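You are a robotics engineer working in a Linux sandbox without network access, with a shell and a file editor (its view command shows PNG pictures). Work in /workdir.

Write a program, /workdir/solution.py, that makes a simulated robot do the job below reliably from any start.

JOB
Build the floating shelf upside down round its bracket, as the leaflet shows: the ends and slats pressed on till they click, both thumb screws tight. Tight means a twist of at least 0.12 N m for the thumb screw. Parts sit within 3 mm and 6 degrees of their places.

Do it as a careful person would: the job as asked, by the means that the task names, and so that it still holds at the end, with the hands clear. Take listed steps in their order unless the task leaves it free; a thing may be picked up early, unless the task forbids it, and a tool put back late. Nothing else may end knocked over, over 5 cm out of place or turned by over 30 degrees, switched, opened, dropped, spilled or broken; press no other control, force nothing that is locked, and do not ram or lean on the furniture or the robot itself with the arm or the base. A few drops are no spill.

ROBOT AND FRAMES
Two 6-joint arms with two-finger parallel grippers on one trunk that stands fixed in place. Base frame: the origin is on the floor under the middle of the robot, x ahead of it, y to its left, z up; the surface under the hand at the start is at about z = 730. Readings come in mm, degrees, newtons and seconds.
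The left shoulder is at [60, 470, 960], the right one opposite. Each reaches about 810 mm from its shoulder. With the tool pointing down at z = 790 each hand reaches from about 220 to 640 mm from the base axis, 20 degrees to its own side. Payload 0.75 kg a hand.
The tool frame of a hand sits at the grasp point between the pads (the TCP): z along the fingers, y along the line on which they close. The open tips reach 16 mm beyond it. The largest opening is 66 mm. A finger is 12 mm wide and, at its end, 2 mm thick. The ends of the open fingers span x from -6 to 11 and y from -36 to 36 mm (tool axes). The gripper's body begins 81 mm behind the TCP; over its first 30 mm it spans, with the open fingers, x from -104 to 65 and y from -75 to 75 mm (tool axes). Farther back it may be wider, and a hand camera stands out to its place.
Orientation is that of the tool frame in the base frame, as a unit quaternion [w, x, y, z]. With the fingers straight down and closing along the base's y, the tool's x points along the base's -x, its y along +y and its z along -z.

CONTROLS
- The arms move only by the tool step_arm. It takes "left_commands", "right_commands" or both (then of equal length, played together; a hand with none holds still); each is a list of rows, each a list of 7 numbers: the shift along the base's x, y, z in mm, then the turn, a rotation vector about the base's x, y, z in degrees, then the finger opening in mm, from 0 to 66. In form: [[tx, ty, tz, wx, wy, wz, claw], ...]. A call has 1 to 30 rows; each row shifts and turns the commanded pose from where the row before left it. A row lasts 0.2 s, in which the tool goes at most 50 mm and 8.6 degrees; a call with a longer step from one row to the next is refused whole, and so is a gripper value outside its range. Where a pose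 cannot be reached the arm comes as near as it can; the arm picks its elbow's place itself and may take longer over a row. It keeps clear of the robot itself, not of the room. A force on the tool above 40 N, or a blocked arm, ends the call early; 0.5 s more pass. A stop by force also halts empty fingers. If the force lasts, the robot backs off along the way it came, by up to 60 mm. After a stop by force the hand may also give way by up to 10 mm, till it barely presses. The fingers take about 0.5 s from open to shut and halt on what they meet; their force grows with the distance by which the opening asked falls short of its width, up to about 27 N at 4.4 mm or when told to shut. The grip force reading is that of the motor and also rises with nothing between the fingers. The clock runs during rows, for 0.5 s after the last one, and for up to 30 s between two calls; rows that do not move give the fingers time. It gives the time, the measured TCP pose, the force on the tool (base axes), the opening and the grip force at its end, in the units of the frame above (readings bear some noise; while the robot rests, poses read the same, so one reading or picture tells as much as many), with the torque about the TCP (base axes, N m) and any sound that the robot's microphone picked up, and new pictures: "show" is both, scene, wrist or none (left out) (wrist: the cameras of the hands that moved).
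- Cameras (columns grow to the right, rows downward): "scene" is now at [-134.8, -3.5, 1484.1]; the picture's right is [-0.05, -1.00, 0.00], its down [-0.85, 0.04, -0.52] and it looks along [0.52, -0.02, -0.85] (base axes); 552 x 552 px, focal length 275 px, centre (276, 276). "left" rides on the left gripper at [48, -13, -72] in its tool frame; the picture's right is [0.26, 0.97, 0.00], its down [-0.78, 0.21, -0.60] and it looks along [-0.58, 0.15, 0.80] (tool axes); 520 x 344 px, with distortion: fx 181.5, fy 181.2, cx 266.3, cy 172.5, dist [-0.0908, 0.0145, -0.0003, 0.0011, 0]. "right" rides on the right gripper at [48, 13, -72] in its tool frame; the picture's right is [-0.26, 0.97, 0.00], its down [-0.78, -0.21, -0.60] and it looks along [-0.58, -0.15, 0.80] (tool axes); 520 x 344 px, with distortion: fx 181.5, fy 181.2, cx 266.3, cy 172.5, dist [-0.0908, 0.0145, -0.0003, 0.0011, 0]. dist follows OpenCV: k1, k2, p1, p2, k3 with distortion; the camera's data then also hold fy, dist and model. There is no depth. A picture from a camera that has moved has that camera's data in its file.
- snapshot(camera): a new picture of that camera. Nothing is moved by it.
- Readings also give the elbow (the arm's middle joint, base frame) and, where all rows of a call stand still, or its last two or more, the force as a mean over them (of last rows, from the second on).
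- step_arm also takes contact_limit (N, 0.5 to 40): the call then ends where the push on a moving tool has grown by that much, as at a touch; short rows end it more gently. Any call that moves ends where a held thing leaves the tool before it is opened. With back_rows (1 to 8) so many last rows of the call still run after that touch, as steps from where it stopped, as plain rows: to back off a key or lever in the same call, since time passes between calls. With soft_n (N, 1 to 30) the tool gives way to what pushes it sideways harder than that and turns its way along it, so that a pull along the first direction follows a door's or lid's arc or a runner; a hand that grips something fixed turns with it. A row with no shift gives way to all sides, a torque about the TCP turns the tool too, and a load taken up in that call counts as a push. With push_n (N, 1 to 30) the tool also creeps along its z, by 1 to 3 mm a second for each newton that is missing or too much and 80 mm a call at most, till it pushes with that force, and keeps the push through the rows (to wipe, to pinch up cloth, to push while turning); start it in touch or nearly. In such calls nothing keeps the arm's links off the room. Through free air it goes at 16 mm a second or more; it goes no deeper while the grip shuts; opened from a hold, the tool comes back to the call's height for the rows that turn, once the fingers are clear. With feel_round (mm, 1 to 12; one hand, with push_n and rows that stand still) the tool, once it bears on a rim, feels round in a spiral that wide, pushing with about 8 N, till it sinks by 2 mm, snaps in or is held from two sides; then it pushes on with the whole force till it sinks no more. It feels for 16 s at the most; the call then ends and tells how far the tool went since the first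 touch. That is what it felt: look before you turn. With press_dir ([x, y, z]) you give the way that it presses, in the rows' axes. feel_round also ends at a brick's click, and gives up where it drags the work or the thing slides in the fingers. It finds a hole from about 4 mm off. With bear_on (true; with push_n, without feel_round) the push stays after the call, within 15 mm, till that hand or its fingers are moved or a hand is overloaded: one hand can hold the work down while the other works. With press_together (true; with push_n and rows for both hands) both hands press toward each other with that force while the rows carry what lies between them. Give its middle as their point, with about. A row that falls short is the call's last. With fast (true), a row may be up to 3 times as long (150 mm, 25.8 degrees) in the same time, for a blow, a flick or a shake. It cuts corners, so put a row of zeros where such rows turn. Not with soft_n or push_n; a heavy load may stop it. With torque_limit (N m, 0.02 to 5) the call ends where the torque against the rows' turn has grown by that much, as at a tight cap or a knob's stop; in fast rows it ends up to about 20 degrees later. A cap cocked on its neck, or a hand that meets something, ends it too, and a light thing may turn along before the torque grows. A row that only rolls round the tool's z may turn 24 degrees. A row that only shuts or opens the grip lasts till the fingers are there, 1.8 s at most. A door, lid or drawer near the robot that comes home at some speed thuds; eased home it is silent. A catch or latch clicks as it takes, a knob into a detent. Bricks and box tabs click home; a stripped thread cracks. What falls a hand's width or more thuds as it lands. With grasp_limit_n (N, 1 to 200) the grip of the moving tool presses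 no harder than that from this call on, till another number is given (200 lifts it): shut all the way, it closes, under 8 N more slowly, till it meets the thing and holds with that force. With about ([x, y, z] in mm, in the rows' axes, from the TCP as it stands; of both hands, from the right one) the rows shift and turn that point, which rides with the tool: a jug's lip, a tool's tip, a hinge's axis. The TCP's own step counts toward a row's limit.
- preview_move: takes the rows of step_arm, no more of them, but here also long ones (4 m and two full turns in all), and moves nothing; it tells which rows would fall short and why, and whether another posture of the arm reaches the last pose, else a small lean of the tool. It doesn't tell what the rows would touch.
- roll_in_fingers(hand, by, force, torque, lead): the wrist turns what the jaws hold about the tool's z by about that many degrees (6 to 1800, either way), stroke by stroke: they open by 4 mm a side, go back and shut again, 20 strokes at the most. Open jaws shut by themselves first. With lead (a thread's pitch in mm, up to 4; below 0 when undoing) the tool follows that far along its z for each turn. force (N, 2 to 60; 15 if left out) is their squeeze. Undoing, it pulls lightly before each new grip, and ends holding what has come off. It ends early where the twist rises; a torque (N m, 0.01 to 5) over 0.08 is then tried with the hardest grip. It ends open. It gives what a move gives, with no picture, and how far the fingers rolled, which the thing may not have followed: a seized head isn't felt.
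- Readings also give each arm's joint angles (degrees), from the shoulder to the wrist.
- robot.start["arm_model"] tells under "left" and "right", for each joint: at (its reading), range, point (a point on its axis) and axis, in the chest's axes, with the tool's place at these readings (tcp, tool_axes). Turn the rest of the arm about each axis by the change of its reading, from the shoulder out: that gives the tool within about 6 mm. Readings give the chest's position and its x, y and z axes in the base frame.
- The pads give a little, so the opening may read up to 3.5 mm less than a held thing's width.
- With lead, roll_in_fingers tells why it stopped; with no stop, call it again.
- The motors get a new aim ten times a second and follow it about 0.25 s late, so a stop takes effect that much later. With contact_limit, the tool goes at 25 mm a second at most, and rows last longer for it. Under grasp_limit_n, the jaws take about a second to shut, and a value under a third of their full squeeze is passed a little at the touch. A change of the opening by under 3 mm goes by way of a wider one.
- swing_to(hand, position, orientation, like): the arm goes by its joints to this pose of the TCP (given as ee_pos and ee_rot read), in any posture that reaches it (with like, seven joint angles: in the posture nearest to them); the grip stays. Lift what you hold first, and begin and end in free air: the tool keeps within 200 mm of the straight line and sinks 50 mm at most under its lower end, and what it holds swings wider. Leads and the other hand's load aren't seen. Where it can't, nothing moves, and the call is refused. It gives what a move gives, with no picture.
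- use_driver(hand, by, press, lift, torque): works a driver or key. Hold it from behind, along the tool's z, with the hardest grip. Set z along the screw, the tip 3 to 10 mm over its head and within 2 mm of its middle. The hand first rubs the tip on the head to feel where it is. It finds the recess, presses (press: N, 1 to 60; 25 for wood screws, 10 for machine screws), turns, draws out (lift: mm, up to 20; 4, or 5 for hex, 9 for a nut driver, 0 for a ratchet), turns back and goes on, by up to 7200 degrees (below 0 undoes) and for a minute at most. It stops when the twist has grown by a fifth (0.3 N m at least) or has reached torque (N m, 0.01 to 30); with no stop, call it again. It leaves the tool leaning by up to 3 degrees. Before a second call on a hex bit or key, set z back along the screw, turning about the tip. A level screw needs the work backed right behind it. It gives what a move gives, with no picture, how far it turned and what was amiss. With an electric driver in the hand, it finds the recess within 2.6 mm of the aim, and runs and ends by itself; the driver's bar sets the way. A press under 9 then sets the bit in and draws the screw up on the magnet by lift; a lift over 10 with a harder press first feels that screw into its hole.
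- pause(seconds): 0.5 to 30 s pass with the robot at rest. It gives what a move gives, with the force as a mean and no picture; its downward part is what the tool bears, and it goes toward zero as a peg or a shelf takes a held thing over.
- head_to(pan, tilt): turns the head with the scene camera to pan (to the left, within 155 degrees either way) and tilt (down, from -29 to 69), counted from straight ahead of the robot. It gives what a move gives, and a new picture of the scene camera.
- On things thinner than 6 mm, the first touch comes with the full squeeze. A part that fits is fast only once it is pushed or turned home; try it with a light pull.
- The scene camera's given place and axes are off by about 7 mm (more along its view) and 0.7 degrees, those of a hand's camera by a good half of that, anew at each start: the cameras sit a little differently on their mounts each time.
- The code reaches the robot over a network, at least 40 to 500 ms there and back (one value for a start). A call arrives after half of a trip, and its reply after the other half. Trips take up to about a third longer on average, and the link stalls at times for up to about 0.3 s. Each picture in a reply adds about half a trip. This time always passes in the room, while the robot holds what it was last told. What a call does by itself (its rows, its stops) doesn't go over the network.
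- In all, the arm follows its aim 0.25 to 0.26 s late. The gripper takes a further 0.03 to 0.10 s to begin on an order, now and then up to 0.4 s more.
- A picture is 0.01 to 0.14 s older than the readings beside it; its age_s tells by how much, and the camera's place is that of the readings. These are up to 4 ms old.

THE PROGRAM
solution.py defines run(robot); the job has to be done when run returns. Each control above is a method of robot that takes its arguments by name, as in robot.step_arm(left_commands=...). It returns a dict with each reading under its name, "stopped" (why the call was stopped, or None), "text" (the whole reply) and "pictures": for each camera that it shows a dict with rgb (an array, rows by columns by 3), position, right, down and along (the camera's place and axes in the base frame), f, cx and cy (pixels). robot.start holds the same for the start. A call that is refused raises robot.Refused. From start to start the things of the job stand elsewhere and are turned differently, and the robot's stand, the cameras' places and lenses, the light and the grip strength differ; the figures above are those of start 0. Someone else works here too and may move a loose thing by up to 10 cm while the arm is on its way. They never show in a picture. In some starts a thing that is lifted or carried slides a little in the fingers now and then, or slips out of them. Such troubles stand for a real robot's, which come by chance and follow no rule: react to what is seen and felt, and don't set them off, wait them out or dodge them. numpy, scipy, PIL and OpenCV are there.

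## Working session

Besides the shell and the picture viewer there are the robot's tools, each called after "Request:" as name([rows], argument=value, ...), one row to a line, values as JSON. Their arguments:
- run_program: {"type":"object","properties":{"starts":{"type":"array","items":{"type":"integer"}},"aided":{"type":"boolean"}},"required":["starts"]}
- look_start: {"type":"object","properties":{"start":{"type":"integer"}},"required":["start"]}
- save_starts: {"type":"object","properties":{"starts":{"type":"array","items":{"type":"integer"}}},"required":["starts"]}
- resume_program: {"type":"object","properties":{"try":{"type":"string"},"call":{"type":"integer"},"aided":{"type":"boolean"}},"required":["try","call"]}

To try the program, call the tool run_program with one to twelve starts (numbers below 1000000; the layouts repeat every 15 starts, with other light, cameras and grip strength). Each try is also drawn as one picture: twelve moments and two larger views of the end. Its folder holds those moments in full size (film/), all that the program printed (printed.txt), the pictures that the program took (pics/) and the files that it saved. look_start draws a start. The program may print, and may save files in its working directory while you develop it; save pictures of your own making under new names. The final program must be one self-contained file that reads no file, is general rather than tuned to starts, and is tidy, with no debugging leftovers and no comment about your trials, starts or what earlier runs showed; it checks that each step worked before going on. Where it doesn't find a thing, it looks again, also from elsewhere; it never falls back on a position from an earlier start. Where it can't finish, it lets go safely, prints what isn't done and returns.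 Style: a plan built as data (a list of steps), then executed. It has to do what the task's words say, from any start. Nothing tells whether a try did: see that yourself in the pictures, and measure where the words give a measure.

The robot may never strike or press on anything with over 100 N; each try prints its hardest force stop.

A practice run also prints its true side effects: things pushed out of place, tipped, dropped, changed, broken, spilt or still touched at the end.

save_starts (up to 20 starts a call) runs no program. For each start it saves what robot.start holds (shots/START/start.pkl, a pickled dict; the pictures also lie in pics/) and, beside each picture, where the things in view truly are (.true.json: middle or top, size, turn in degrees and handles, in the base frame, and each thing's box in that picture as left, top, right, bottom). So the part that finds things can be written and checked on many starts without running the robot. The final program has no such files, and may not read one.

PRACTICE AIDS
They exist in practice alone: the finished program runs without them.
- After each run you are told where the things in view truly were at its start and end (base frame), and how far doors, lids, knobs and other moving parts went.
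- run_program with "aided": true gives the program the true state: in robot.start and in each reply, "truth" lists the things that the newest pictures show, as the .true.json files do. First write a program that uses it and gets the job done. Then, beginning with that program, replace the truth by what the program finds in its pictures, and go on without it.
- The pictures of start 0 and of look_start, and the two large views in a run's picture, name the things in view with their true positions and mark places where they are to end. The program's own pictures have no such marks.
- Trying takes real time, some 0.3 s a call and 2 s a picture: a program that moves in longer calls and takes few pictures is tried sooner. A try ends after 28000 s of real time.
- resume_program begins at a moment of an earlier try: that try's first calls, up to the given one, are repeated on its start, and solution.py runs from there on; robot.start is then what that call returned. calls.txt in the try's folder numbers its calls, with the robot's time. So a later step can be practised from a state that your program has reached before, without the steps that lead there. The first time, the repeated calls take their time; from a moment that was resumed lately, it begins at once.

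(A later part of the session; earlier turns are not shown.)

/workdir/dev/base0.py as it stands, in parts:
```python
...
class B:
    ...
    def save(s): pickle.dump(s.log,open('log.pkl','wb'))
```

```bash
cd /workdir; ls -R runs/003_start1 | head -60; head -70 runs/003_start1/printed.txt | cut -c1-900; cat runs/003_start1/calls.txt | cut -c1-200
```

```text
runs/003_start1:
calls.txt
film
film.png
log.pkl
pics
printed.txt
solution.py

runs/003_start1/film:
00_0s.png
01_0s.png
02_3s.png
03_3s.png
04_8s.png
05_8s.png
06_15s.png
07_15s.png
08_15s.png
09_15s.png
10_15s.png
11_15s.png

runs/003_start1/pics:
000_left.json
000_left.png
000_right.json
000_right.png
000_scene.json
000_scene.png
002_scene.json
002_scene.png
005_left.json
005_left.png
007_left.json
007_left.png
010_left.json
010_left.png
012_left.json
012_left.png
014_left.json
014_left.png
017_scene.json
017_scene.png
go right [ 300 -450 1000] err [3.5 4.  6.6] [1.  0.2 0.2] None t 3.0 F [7.1, -0.4, 1.4]
taken
dict_keys(['stopped', 'text', 'taken', 'truth', 'pictures'])
[{'name': 'notched rib', 'centre': [415.0, 118.0, 757.0], 'size': [12.0, 96.0, 37.0], 'yaw': 180.0, 'tilt': 0, 'foot_top_z': [739.0, 776.0]}, {'name': 'notched rib', 'centre': [324.0, 368.0, 757.0], 'size': [12.0, 96.0, 37.0], 'yaw': -90.0, 'tilt': 0, 'foot_top_z': [739.0, 776.0]}, {'name': 'notched rib', 'centre': [305.0, 402.0, 757.0], 'size': [12.0, 96.0, 37.0], 'yaw': -91.0, 'tilt': 0, 'foot_top_z': [739.0, 776.0]}, {'name': 'long spar', 'centre': [425.0, 265.0, 755.0], 'size': [300.0, 12.0, 32.0], 'yaw': 0.0, 'tilt': 0, 'foot_top_z': [739.0, 771.0]}, {'name': 'wall bracket', 'centre': [323.0, 50.0, 754.0], 'size': [304.0, 100.0, 31.0], 'yaw': -90.0, 'tilt': 0, 'foot_top_z': [739.0, 770.0]}, {'name': 'shelf end piece', 'centre': [318.0, 329.0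, 758.0], 'size': [14.0, 111.0, 38.0], 'yaw': -90.0, 'tilt': 0, 'foot_top_z': [739.0, 776.0]}, {'name': 'shelf end piece', 'centre': [465.0, 395
go left [ 400  250 1000] err [-1.7  5.2  1.6] [0.3 0.5 0.1] None t 4.8 F [-6.5, 3.7, -3.1]
go left [640 160 950] err [ -0.6   0.8 -10.3] [ 0.8  0.1 -0.3] None t 6.9 F [-9.8, 6.8, -0.9]
t: 6.9
left_ee_pos: [639.4, 160.8, 939.7]
left_ee_rot: [0.341, 0.005, 0.94, 0.006]
left_force: [-9.8, 6.8, -0.9]
left_ft_torque: [0.07, 0.18, 0.09]
left_gripper_width: 65.9
left_grip_force: 0.0
left_joint angles: [34.5, 43.9, 0.0, 54.0, -28.2, 51.5, 45.6]
left_elbow: [267.8, 327.9, 1134.9]
right_ee_pos: [302.5, -447.5, 1006.2]
right_ee_rot: [-0.003, 0.0, 1.0, 0.009]
right_force: [5.4, 1.2, 0.6]
right_ft_torque: [-0.03, -0.1, 0.01]
right_gripper_width: 66.1
right_grip_force: 0.1
right_joint angles: [4.5, -20.7, 0.0, 121.4, 1.1, 79.6, 4.2]
right_elbow: [11.9, -475.9, 1260.7]
left joints allow a turn about the tool's z of: [220.0, -130.0]
chest position: [-0.0, 0.1, 959.9]
chest axes: [[1.0, 0.0, 0.0], [0.0, 1.0, 0.0], [0.0, 0.0, 1.0]]
head pan, tilt: [6.1, 46.7]
go left [640 160 870] err [-1.1 -4.6 10.2] [-0.5 -0.7  0.2] None t 8.1 F [1.9, -2.1, 1.8]
t: 8.1
left_ee_pos: [638.9, 155.4, 880.2]
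left_ee_rot: [0.348, -0.003, 0.938, -0.004]
left_force: [1.9, -2.1, 1.8]
left_ft_torque: [0.12, 0.15, 0.12]
left_gripper_width: 65.9
left_grip_force: 0.0
left_joint angles: [34.9, 47.3, 0.0, 59.8, -33.1, 42.6, 53.9]
left_elbow: [271.7, 324.1, 1117.5]
right_ee_pos: [302.2, -447.4, 1006.1]
right_ee_rot: [-0.003, 0.0, 1.0, 0.01]
right_force: [5.7, 0.2, 0.2]
right_ft_torque: [-0.04, -0.11, -0.05]
right_gripper_width: 66.1
right_grip_force: 0.0
right_joint angles: [4.4, -20.7, 0.0, 121.4, 1.1, 79.6, 4.2]
right_elbow: [11.9, -475.9, 1260.7]
left joints allow a turn about the tool's z of: [230.0, -120.0]
chest position: [-0.0, 0.1, 959.9]
chest axes: [[1.0, 0.0, 0.0], [0.0, 1.0, 0.0], [0.0, 0.0, 1.0]]
head pan, tilt: [6.1, 46.7]
go left [640  60 950] err [  2.1  24.3 -28.1] [-0.3 -0.3  0. ] None t 9.8 F [1.5, -1.8, 0.9]
t: 9.8
left_ee_pos: [642.1, 84.3, 921.9]
left_ee_rot: [0.345, -0.001, 0.939, -0.002]
left_force: [1.5, -1.8, 0.9]
left_ft_torque: [0.09, 0.01, 0.04]
left_gripper_width: 65.9
left_grip_force: 0.1
left_joint angles: [40.4, 65.8, 0.0, 15.4, -26.6, 68.1, 43.7]
left_elbow: [288.4, 278.9, 1026.7]
left hand out of reach, approached as far as the arm can: row 3 (row 3: the arm is stretched; short by 32.0 mm and 0.0 degrees)
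right_ee_pos: [301.9, -447.5, 1006.0]
right_ee_rot: [-0.003, 0.0, 1.0, 0.01]
right_force: [5.8, 0.8, 0.7]
right_ft_torque: [-0.03, -0.12, 0.03]
right_gripper_width: 66.1
right_grip_force: 0.0
right_joint angles: [4.4, -20.8, 0.0, 121.5, 1.1, 79.6, 4.2]
right_elbow: [9.2, -470.8, 1261.7]
left joints allow a turn about the tool's z of: [220.0, -130.0]
chest position: [-0.0, 0.1, 959.9]
1 3.0 s step_arm
2 3.1 s snapshot
3 4.8 s step_arm
4 6.9 s step_arm
5 7.0 s snapshot
6 8.1 s step_arm
7 8.2 s snapshot
8 9.8 s step_arm
9 9.9 s snapshot
10 10.8 s step_arm
11 10.9 s snapshot
12 12.4 s step_arm
13 12.5 s snapshot
14 14.9 s step_arm
15 15.1 s snapshot
```

```bash
cd /workdir; cat > dev/mont.py <<'EOF'
import sys
from PIL import Image, ImageDraw
# usage: mont.py out cols scale rot files...
out,cols,scale,rot=sys.argv[1],int(sys.argv[2]),float(sys.argv[3]),int(sys.argv[4]); fs=sys.argv[5:]
ims=[]
for f in fs:
    crop=None
    if ':' in f:
        f,c=f.split(':'); crop=tuple(map(int,c.split(',')))
    im=Image.open(f).convert('RGB')
    if crop: im=im.crop(crop)
    if rot: im=im.rotate(rot,expand=True)
    im=im.resize((int(im.width*scale),int(im.height*scale)),Image.BICUBIC)
    ImageDraw.Draw(im).text((3,3),f.split('/')[-1],fill=(255,255,0))
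    ims.append(im)
w=max(i.width for i in ims); h=max(i.height for i in ims)
W=Image.new('RGB',(w*cols,h*((len(ims)+cols-1)//cols)))
for k,i in enumerate(ims): W.paste(i,((k%cols)*w,(k//cols)*h))
W.save(out)
EOF
cd runs/003_start1/pics; python3 /workdir/dev/mont.py /workdir/pics/a.png 2 1.8 180 005_left.png 007_left.png 010_left.png 014_left.png
```

```text
(no output)
```

View /workdir/pics/a.png

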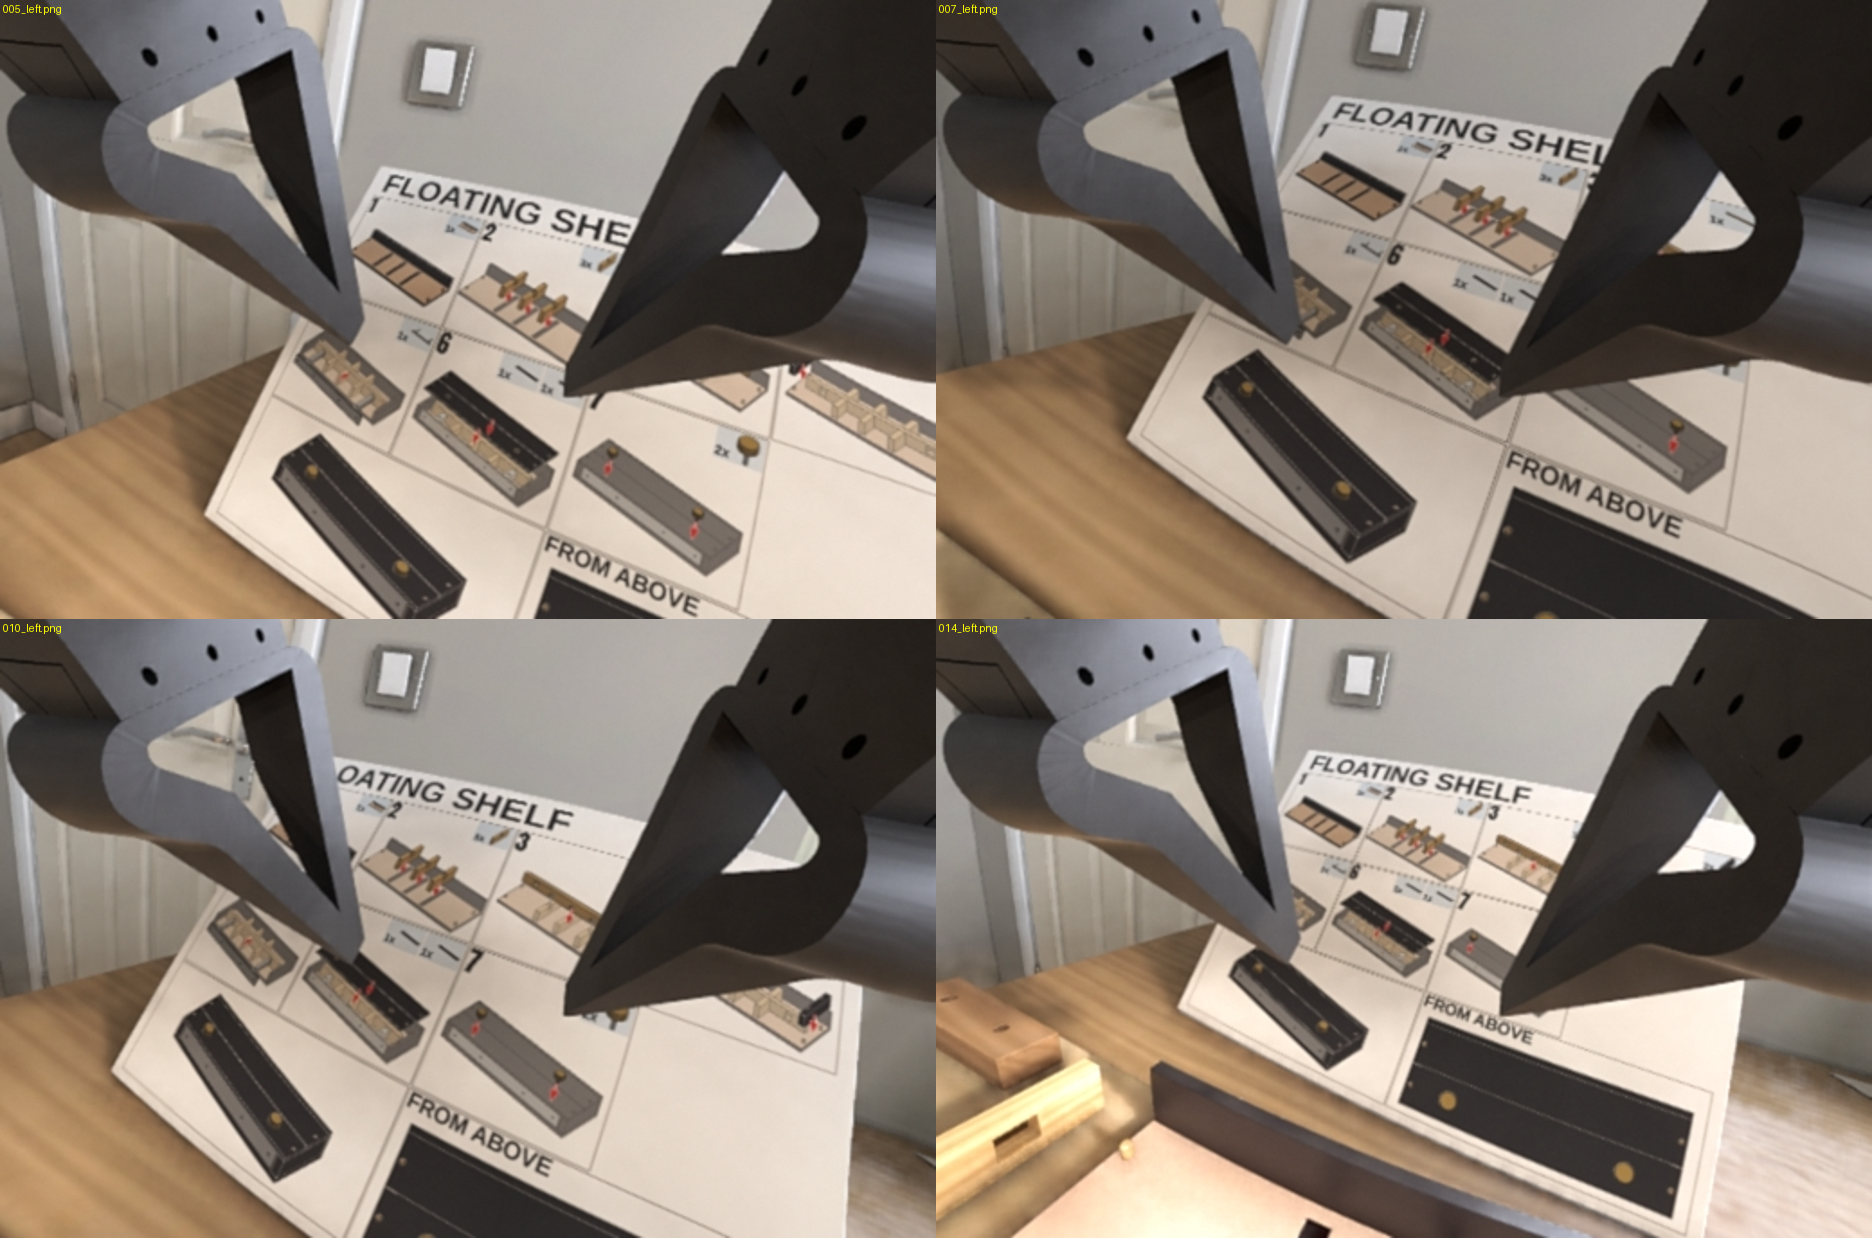

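```bash
cd /workdir; cat > dev/base0.py <<'EOF'
import numpy as np, pickle, time, json
from scipy.spatial.transform import Rotation as Rot
def q2R(q): return Rot.from_quat([q[1],q[2],q[3],q[0]]).as_matrix()
def R2q(R):
    q=Rot.from_matrix(R).as_quat(); return [float(q[3]),float(q[0]),float(q[1]),float(q[2])]
DOWN=np.diag([-1.,1,-1])
def rz(a): return Rot.from_euler('z',a,degrees=True).as_matrix()
def ry(a): return Rot.from_euler('y',a,degrees=True).as_matrix()
def rx(a): return Rot.from_euler('x',a,degrees=True).as_matrix()
class B:
    def __init__(s,robot):
        s.r=robot; s.last=robot.start; s.n=0; s.grip={'left':66,'right':66}; s.log=[]
        s.cmd={h:s.pose(h) for h in ('left','right')}; s.quiet=False
    def pose(s,h): return np.array(s.last[h+'_ee_pos'],float), q2R(s.last[h+'_ee_rot'])
    def go(s,h,p,R,g=None,step=40,extra=0,**kw):
        if g is not None: s.grip[h]=g
        p0,R0=s.cmd[h]; p=np.array(p,float)
        d=p-p0; w=Rot.from_matrix(R@R0.T).as_rotvec(degrees=True)
        n=int(max(1,np.ceil(np.linalg.norm(d)/step),np.ceil(np.linalg.norm(w)/8)))
        rows=[[*map(float,d/n),*map(float,w/n),s.grip[h]]]*n+[[0,0,0,0,0,0,s.grip[h]]]*extra
        while rows:
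            s.last=s.r.step_arm(**{h+'_commands':rows[:30]},**kw); rows=rows[30:]
        s.cmd[h]=(p,R)
        p1,R1=s.pose(h)
        s.log.append(dict(tag='go',h=h,cmd=(p,R),state={k:v for k,v in s.last.items() if k not in('pictures',)}))
        if not s.quiet: print('go',h,np.round(p,1),'err',np.round(p1-p,1),np.round(Rot.from_matrix(R1@R.T).as_rotvec(degrees=True),1),s.last['stopped'],'t',s.last['t'],'F',s.last[h+'_force'],'SHORT' if 'out of reach' in s.last['text'] else '')
        return s.last
    def snap(s,c,tag=''):
        r=s.r.snapshot(camera=c)
        s.log.append(dict(tag=tag,cam=c,pic=r['pictures'][c],state={k:v for k,v in s.last.items() if k!='pictures'},truth=r.get('truth')))
        return r
    def save(s): pickle.dump(s.log,open('log.pkl','wb'))
EOF
cat dev/base0.py > solution.py; cat >> solution.py <<'EOF'
def run(robot):
    b=B(robot)
    b.go('right',[300,-450,1000],DOWN)
    b.go('left',[420,250,900],DOWN)
    for i in range(2): b.go('left',[420,250,900],DOWN,extra=3)
    for z in (898,896,894,892,890,888,886,884,886,888,890,892,894,896,898,900,902,904): b.go('left',[420,250,z],DOWN)
    for x in (422,424,426,428,430,428,426,424,422,420,418): b.go('left',[x,250,904],DOWN)
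    b.quiet=True
    def look(p,R,tag): 
        b.go('left',p,R,extra=1); b.snap('left',tag)
    # ribs, ends
    look([350,380,830],DOWN,'ribs')
    look([340,380,815],rz(80)@DOWN,'ribs side')
    look([500,395,815],DOWN,'end')
    look([475,385,805],rz(-80)@DOWN,'end side')
    look([475,395,815],rz(80)@DOWN,'end side2')
    look([545,400,810],DOWN,'screw, block')
    look([440,240,815],rz(-80)@DOWN,'spar')
    look([440,250,815],rz(80)@DOWN,'spar')
    look([440,118,815],DOWN,'rib')
    look([380,150,815],DOWN,'bracket')
    look([350,130,815],rz(-80)@DOWN,'bracket')
    look([500,190,825],ry(-15)@DOWN,'panel')
    look([550,150,825],rz(-40)@ry(-15)@DOWN,'panel')
    look([540,80,825],rz(-40)@ry(-25)@DOWN,'panel')
    look([530,170,825],rz(-85)@ry(-15)@DOWN,'panel')
    b.go('left',[600,200,900],ry(-40)@DOWN)
    look([700,185,915],rz(-6)@ry(-55)@DOWN,'leaf')
    look([700,185,960],rz(-6)@ry(-55)@DOWN,'leaf')
    b.go('left',[600,200,950],ry(-40)@DOWN)
    b.go('left',[400,450,1000],DOWN)
    def look(p,R,tag): 
        b.go('right',p,R,extra=1); b.snap('right',tag)
    look([340,-200,815],DOWN,'slat')
    look([300,-240,815],rz(80)@DOWN,'slat')
    look([560,-240,815],DOWN,'slat')
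    look([330,-60,815],rz(60)@DOWN,'bracket')
    look([520,-90,830],rz(60)@ry(-15)@DOWN,'panel')
    b.go('right',[600,-100,950],rz(30)@ry(-50)@DOWN)
    look([665,-30,960],rz(20)@ry(-60)@DOWN,'leaf')
    b.go('right',[600,-100,950],rz(30)@ry(-50)@DOWN)
    b.go('right',[300,-450,1000],DOWN)
    b.snap('scene')
    b.save()
EOF
```

```text
(no output)
```

Request:
run_program(starts=[1])

```text
start 1: the program ran to its end; ended at 107 s after 86 calls; force stops 0; side effects: none; picture: runs/004_start1/film.png
truly, at the start (base frame, mm): notched rib middle [415.0, 118.0, 757.0], turned 180.0 degrees; notched rib middle [324.0, 368.0, 757.0], turned -90.0 degrees; notched rib middle [305.0, 402.0, 757.0], turned -91.0 degrees; long spar middle [425.0, 265.0, 755.0], turned 0.0 degrees; wall bracket middle [323.0, 50.0, 754.0], turned -90.0 degrees; shelf end piece middle [318.0, 329.0, 758.0], turned -90.0 degrees; shelf end piece middle [465.0, 395.0, 758.0], turned -88.0 degrees; plain slat middle [425.0, -288.0, 754.0], turned 0.0 degrees; drilled slat middle [425.0, -198.0, 754.0], turned 0.0 degrees; thumb screw middle [414.0, 232.0, 754.0], turned 92.0 degrees; thumb screw middle [513.0, 439.0, 754.0], turned -55.0 degrees; floating shelf parts board middle [425.0, 50.0, 746.0], turned -90.0 degrees; shelf top panel middle [524.0, 50.0, 763.0], turned -90.0 degrees; floating shelf leaflet middle [752.0, 94.0, 863.0], turned -96.0 degrees
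truly, at the end (base frame, mm): notched rib middle [415.0, 118.0, 757.0], turned 180.0 degrees; notched rib middle [324.0, 368.0, 757.0], turned -90.0 degrees; notched rib middle [305.0, 402.0, 757.0], turned -91.0 degrees; long spar middle [425.0, 265.0, 755.0], turned 0.0 degrees; wall bracket middle [323.0, 50.0, 754.0], turned -90.0 degrees; shelf end piece middle [318.0, 329.0, 758.0], turned -90.0 degrees; shelf end piece middle [465.0, 395.0, 758.0], turned -88.0 degrees; plain slat middle [425.0, -288.0, 754.0], turned 0.0 degrees; drilled slat middle [425.0, -198.0, 754.0], turned 0.0 degrees; thumb screw middle [414.0, 232.0, 754.0], turned 92.0 degrees; thumb screw middle [513.0, 439.0, 754.0], turned -55.0 degrees; round foot middle [520.0, -445.0, 739.0], turned -90.0 degrees; finial collar middle [520.0, -525.0, 735.0], turned -90.0 degrees; ball bead middle [520.0, -615.0, 744.0], turned -90.0 degrees; tapered stem middle [610.0, -445.0, 741.0], turned -90.0 degrees; candle cup middle [610.0, -525.0, 747.0], turned -90.0 degrees
.6] 
go left [420. 250. 892.] err [-1.6  1.1  4.3] [ 0.1 -0.1 -0.2] None t 11.2 F [-0.1, 0.4, 1.6] 
go left [420. 250. 890.] err [-0.9  0.7  4.1] [ 0.  -0.3 -0.1] None t 12.0 F [1.5, 0.2, 2.7] 
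go left [420. 250. 888.] err [-0.8  0.3  3.2] [ 0.1 -0.1 -0.2] None t 12.8 F [-0.4, 0.8, 1.9] 
go left [420. 250. 886.] err [-0.1 -0.2  4.4] [ 0.  -0.3 -0.2] None t 13.6 F [1.1, -0.7, 2.1] 
go left [420. 250. 884.] err [ 0.2 -0.4  4.3] [ 0.  -0.3 -0.2] None t 14.4 F [1.8, -1.4, 3.2] 
go left [420. 250. 886.] err [ 0.1 -0.4  2. ] [ 0.  -0.3 -0.2] None t 15.3 F [-0.9, 1.4, 0.6] 
go left [420. 250. 888.] err [-0.8  0.1  0. ] [ 0.1 -0.1 -0.2] None t 16.1 F [-1.6, 1.7, -0.7] 
go left [420. 250. 890.] err [-1.5  0.5 -2. ] [ 0.2  0.1 -0.2] None t 16.9 F [0.7, 0.1, 0.2] 
go left [420. 250. 892.] err [-2.5  1.3 -3.9] [ 0.3  0.3 -0.2] None t 17.8 F [-2.3, 1.9, -1.8] 
go left [420. 250. 894.] err [-3.   1.2 -5.8] [ 0.5  0.5 -0.2] None t 18.6 F [-1.9, 1.5, -1.8] 
go left [420. 250. 896.] err [-3.8  1.4 -7.8] [ 0.7  0.7 -0.2] None t 19.4 F [-1.4, 1.2, -2.8] 
go left [420. 250. 898.] err [-4.6  1.8 -9.1] [ 0.8  1.  -0.2] None t 20.2 F [-2.7, 1.5, -3.0] 
go left [420. 250. 900.] err [ -5.1   2.1 -10.9] [ 0.9  1.3 -0.2] None t 21.1 F [-0.5, 0.5, -3.8] 
go left [420. 250. 902.] err [ -5.6   2.5 -12.1] [ 1.   1.4 -0.2] None t 21.9 F [-1.9, 1.8, -4.1] 
go left [420. 250. 904.] err [ -5.5   2.5 -12.9] [ 1.1  1.5 -0.2] None t 22.7 F [-1.3, -0.2, -4.1] 
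go left [422. 250. 904.] err [ -5.9   2.2 -11.6] [ 1.   1.3 -0.1] None t 23.5 F [-1.9, 1.4, -4.2] 
go left [424. 250. 904.] err [-5.5  1.5 -9.2] [ 0.8  0.9 -0.1] None t 24.3 F [-4.2, 1.3, -2.7] 
go left [426. 250. 904.] err [-5.5  1.8 -7.6] [ 0.7  0.7 -0.1] None t 25.1 F [-4.1, 2.7, -2.8] 
go left [428. 250. 904.] err [-5.   0.9 -4.6] [ 0.5  0.5 -0.1] None t 25.9 F [-5.2, 3.4, -2.3] 
go left [430. 250. 904.] err [-4.9  1.4 -2.7] [ 0.5  0.3 -0.1] None t 26.7 F [-5.7, 3.0, -1.1] 
go left [428. 250. 904.] err [-2.4  1.  -2.1] [ 0.5  0.2 -0.1] None t 27.5 F [0.1, -0.5, 0.2] 
go left [426. 250. 904.] err [-0.8  1.3 -2.5] [ 0.5  0.3 -0.1] None t 28.3 F [4.9, -1.8, 1.2] 
go left [424. 250. 904.] err [-0.3  1.1 -3.2] [ 0.5  0.5 -0.1] None t 29.1 F [4.7, -3.1, 0.9] 
go left [422. 250. 904.] err [-1.2  2.  -5.8] [ 0.7  0.8 -0.1] None t 30.0 F [6.0, -3.9, 0.7] 
go left [420. 250. 904.] err [-2.1  2.2 -8.4] [ 0.9  1.  -0.2] None t 30.8 F [7.2, -4.8, 0.0] 
go left [418. 250. 904.] err [-1.7  2.2 -9.8] [ 1.   1.1 -0.2] None t 31.6 F [8.4, -4.4, -1.0]
```

```bash
cd /workdir/runs/004_start1; head -9 printed.txt; ls pics/*.png | tr '\n' ' '; cd pics; L=($(ls *left.png | tail -n +2)); python3 /workdir/dev/mont.py /workdir/pics/a.png 3 1.25 180 ${L[@]:0:9};  python3 /workdir/dev/mont.py /workdir/pics/b.png 3 1.25 180 ${L[@]:9:8}
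```

```text
go right [ 300. -450. 1000.] err [3.7 4.5 6.7] [1.  0.5 0.1] None t 3.1 F [7.0, -0.3, 1.4] 
go left [420. 250. 900.] err [-5.8  4.9  2.9] [ 0.3  0.5 -0.1] None t 5.1 F [-6.4, 3.6, -1.2] 
go left [420. 250. 900.] err [-5.2  3.7  1.4] [ 0.3  0.2 -0.2] None t 6.5 F [-5.2, 3.3, 0.0] 
go left [420. 250. 900.] err [-4.9  3.5  1.6] [ 0.2  0.3 -0.2] None t 8.0 F [-5.1, 3.2, 0.1] 
go left [420. 250. 898.] err [-4.3  2.9  2.8] [ 0.2  0.2 -0.2] None t 8.8 F [-3.5, 1.6, 1.4] 
go left [420. 250. 896.] err [-3.7  2.7  2.2] [ 0.2  0.3 -0.1] None t 9.6 F [-3.9, 2.5, 1.4] 
go left [420. 250. 894.] err [-2.9  2.3  3.3] [ 0.2  0.1 -0.2] None t 10.4 F [-3.7, 2.2, 2.6] 
go left [420. 250. 892.] err [-1.6  1.1  4.3] [ 0.1 -0.1 -0.2] None t 11.2 F [-0.1, 0.4, 1.6] 
go left [420. 250. 890.] err [-0.9  0.7  4.1] [ 0.  -0.3 -0.1] None t 12.0 F [1.5, 0.2, 2.7] 
pics/000_left.png pics/000_right.png pics/000_scene.png pics/041_left.png pics/043_left.png pics/046_left.png pics/048_left.png pics/051_left.png pics/053_left.png pics/056_left.png pics/059_left.png pics/061_left.png pics/063_left.png pics/066_left.png pics/068_left.png pics/071_left.png pics/073_left.png pics/075_left.png pics/079_left.png pics/081_left.png pics/086_right.png pics/089_right.png pics/091_right.png pics/094_right.png pics/096_right.png pics/100_right.png pics/103_scene.png 
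```

View /workdir/pics/a.png

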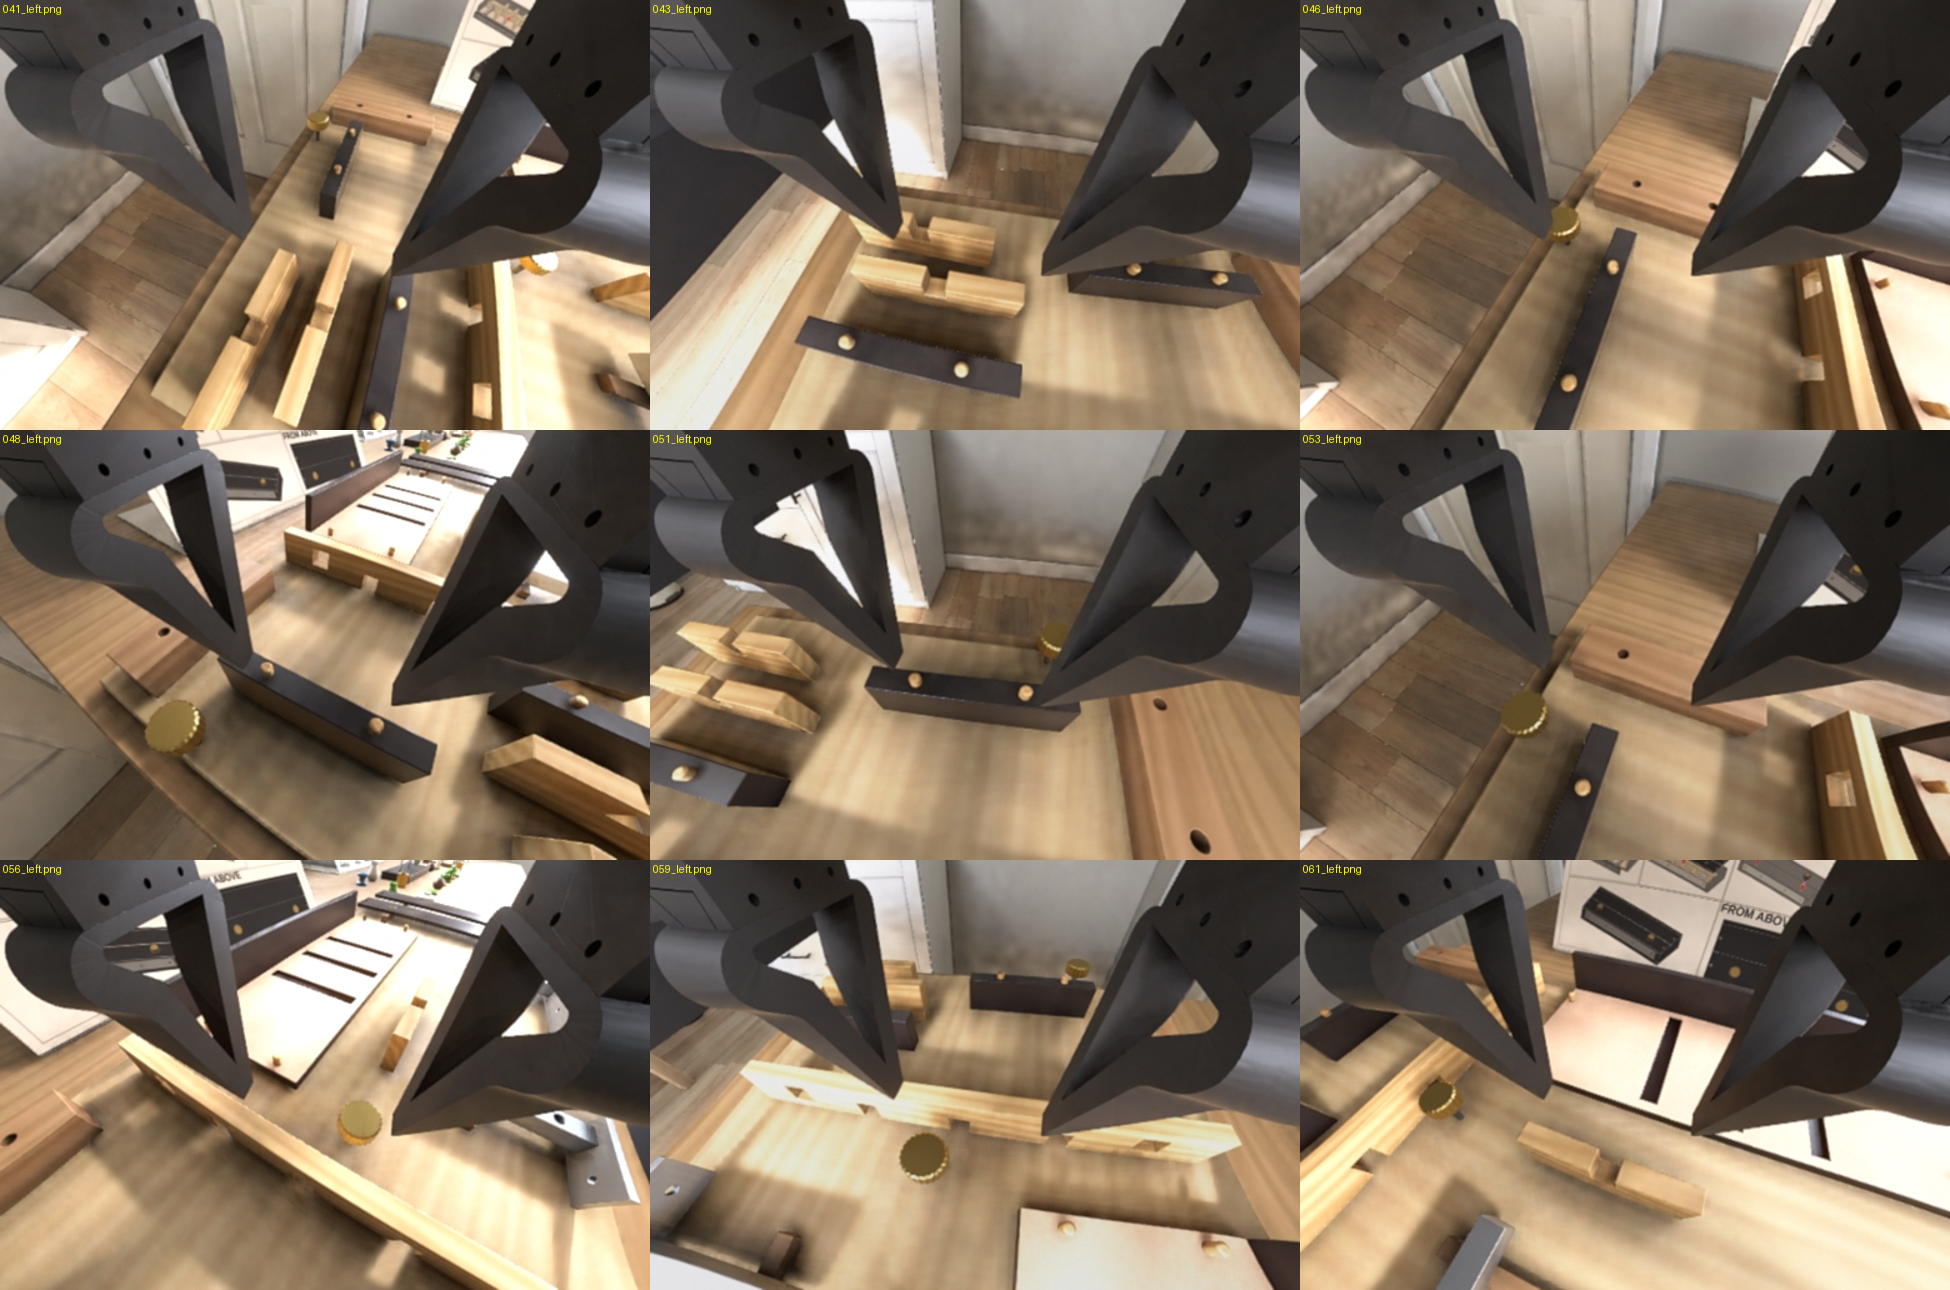

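View /workdir/pics/b.png

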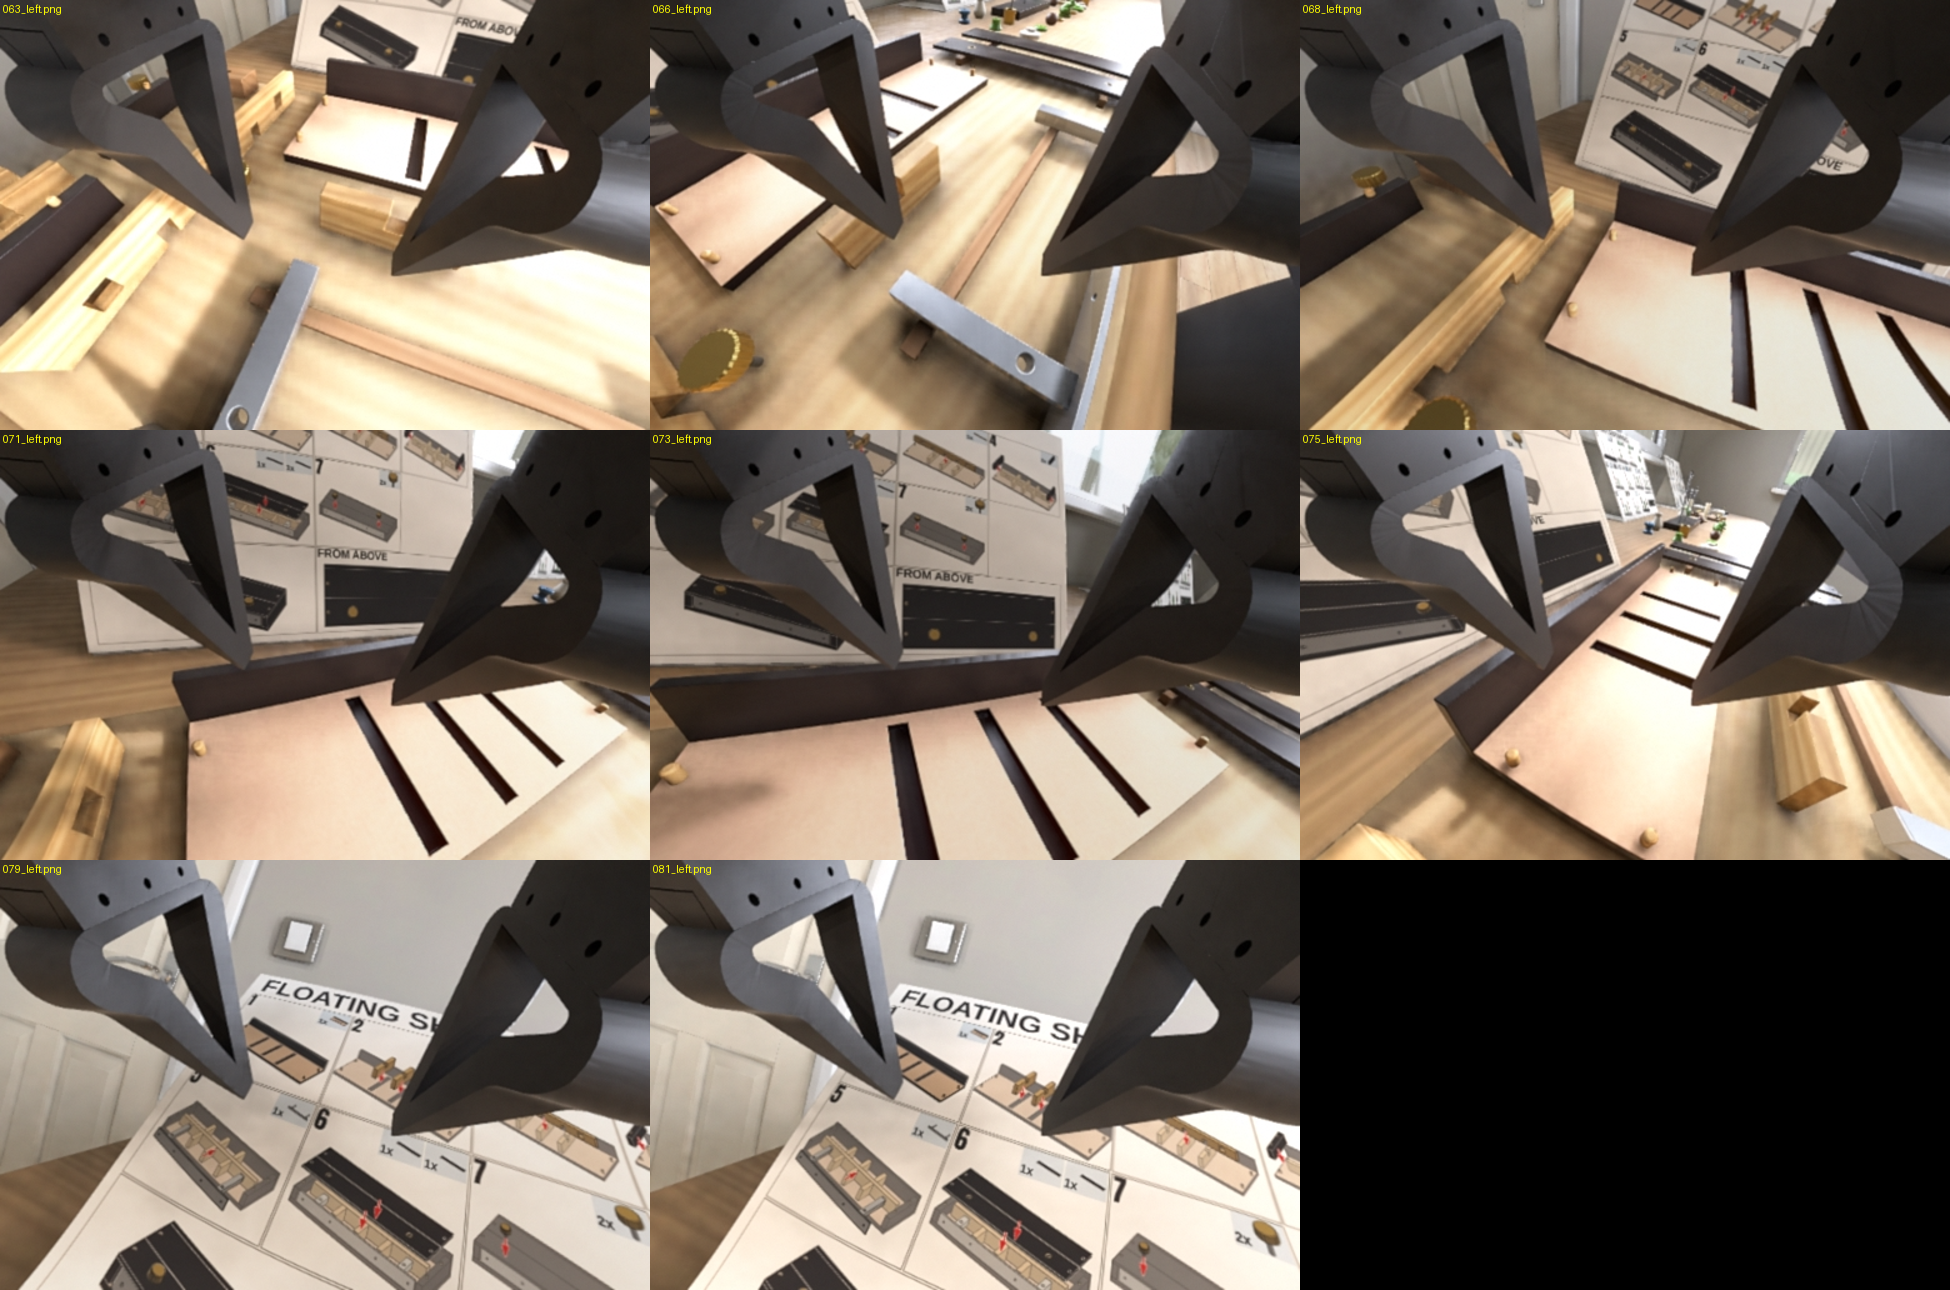

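```bash
cd /workdir/runs/004_start1/pics; python3 /workdir/dev/mont.py /workdir/pics/a.png 3 1.25 180 086_right.png 089_right.png 091_right.png 094_right.png 096_right.png 100_right.png;  python3 /workdir/dev/mont.py /workdir/pics/b.png 2 3.5 180 079_left.png:140,0,420,190 100_right.png:120,0,400,190
```

```text
(no output)
```

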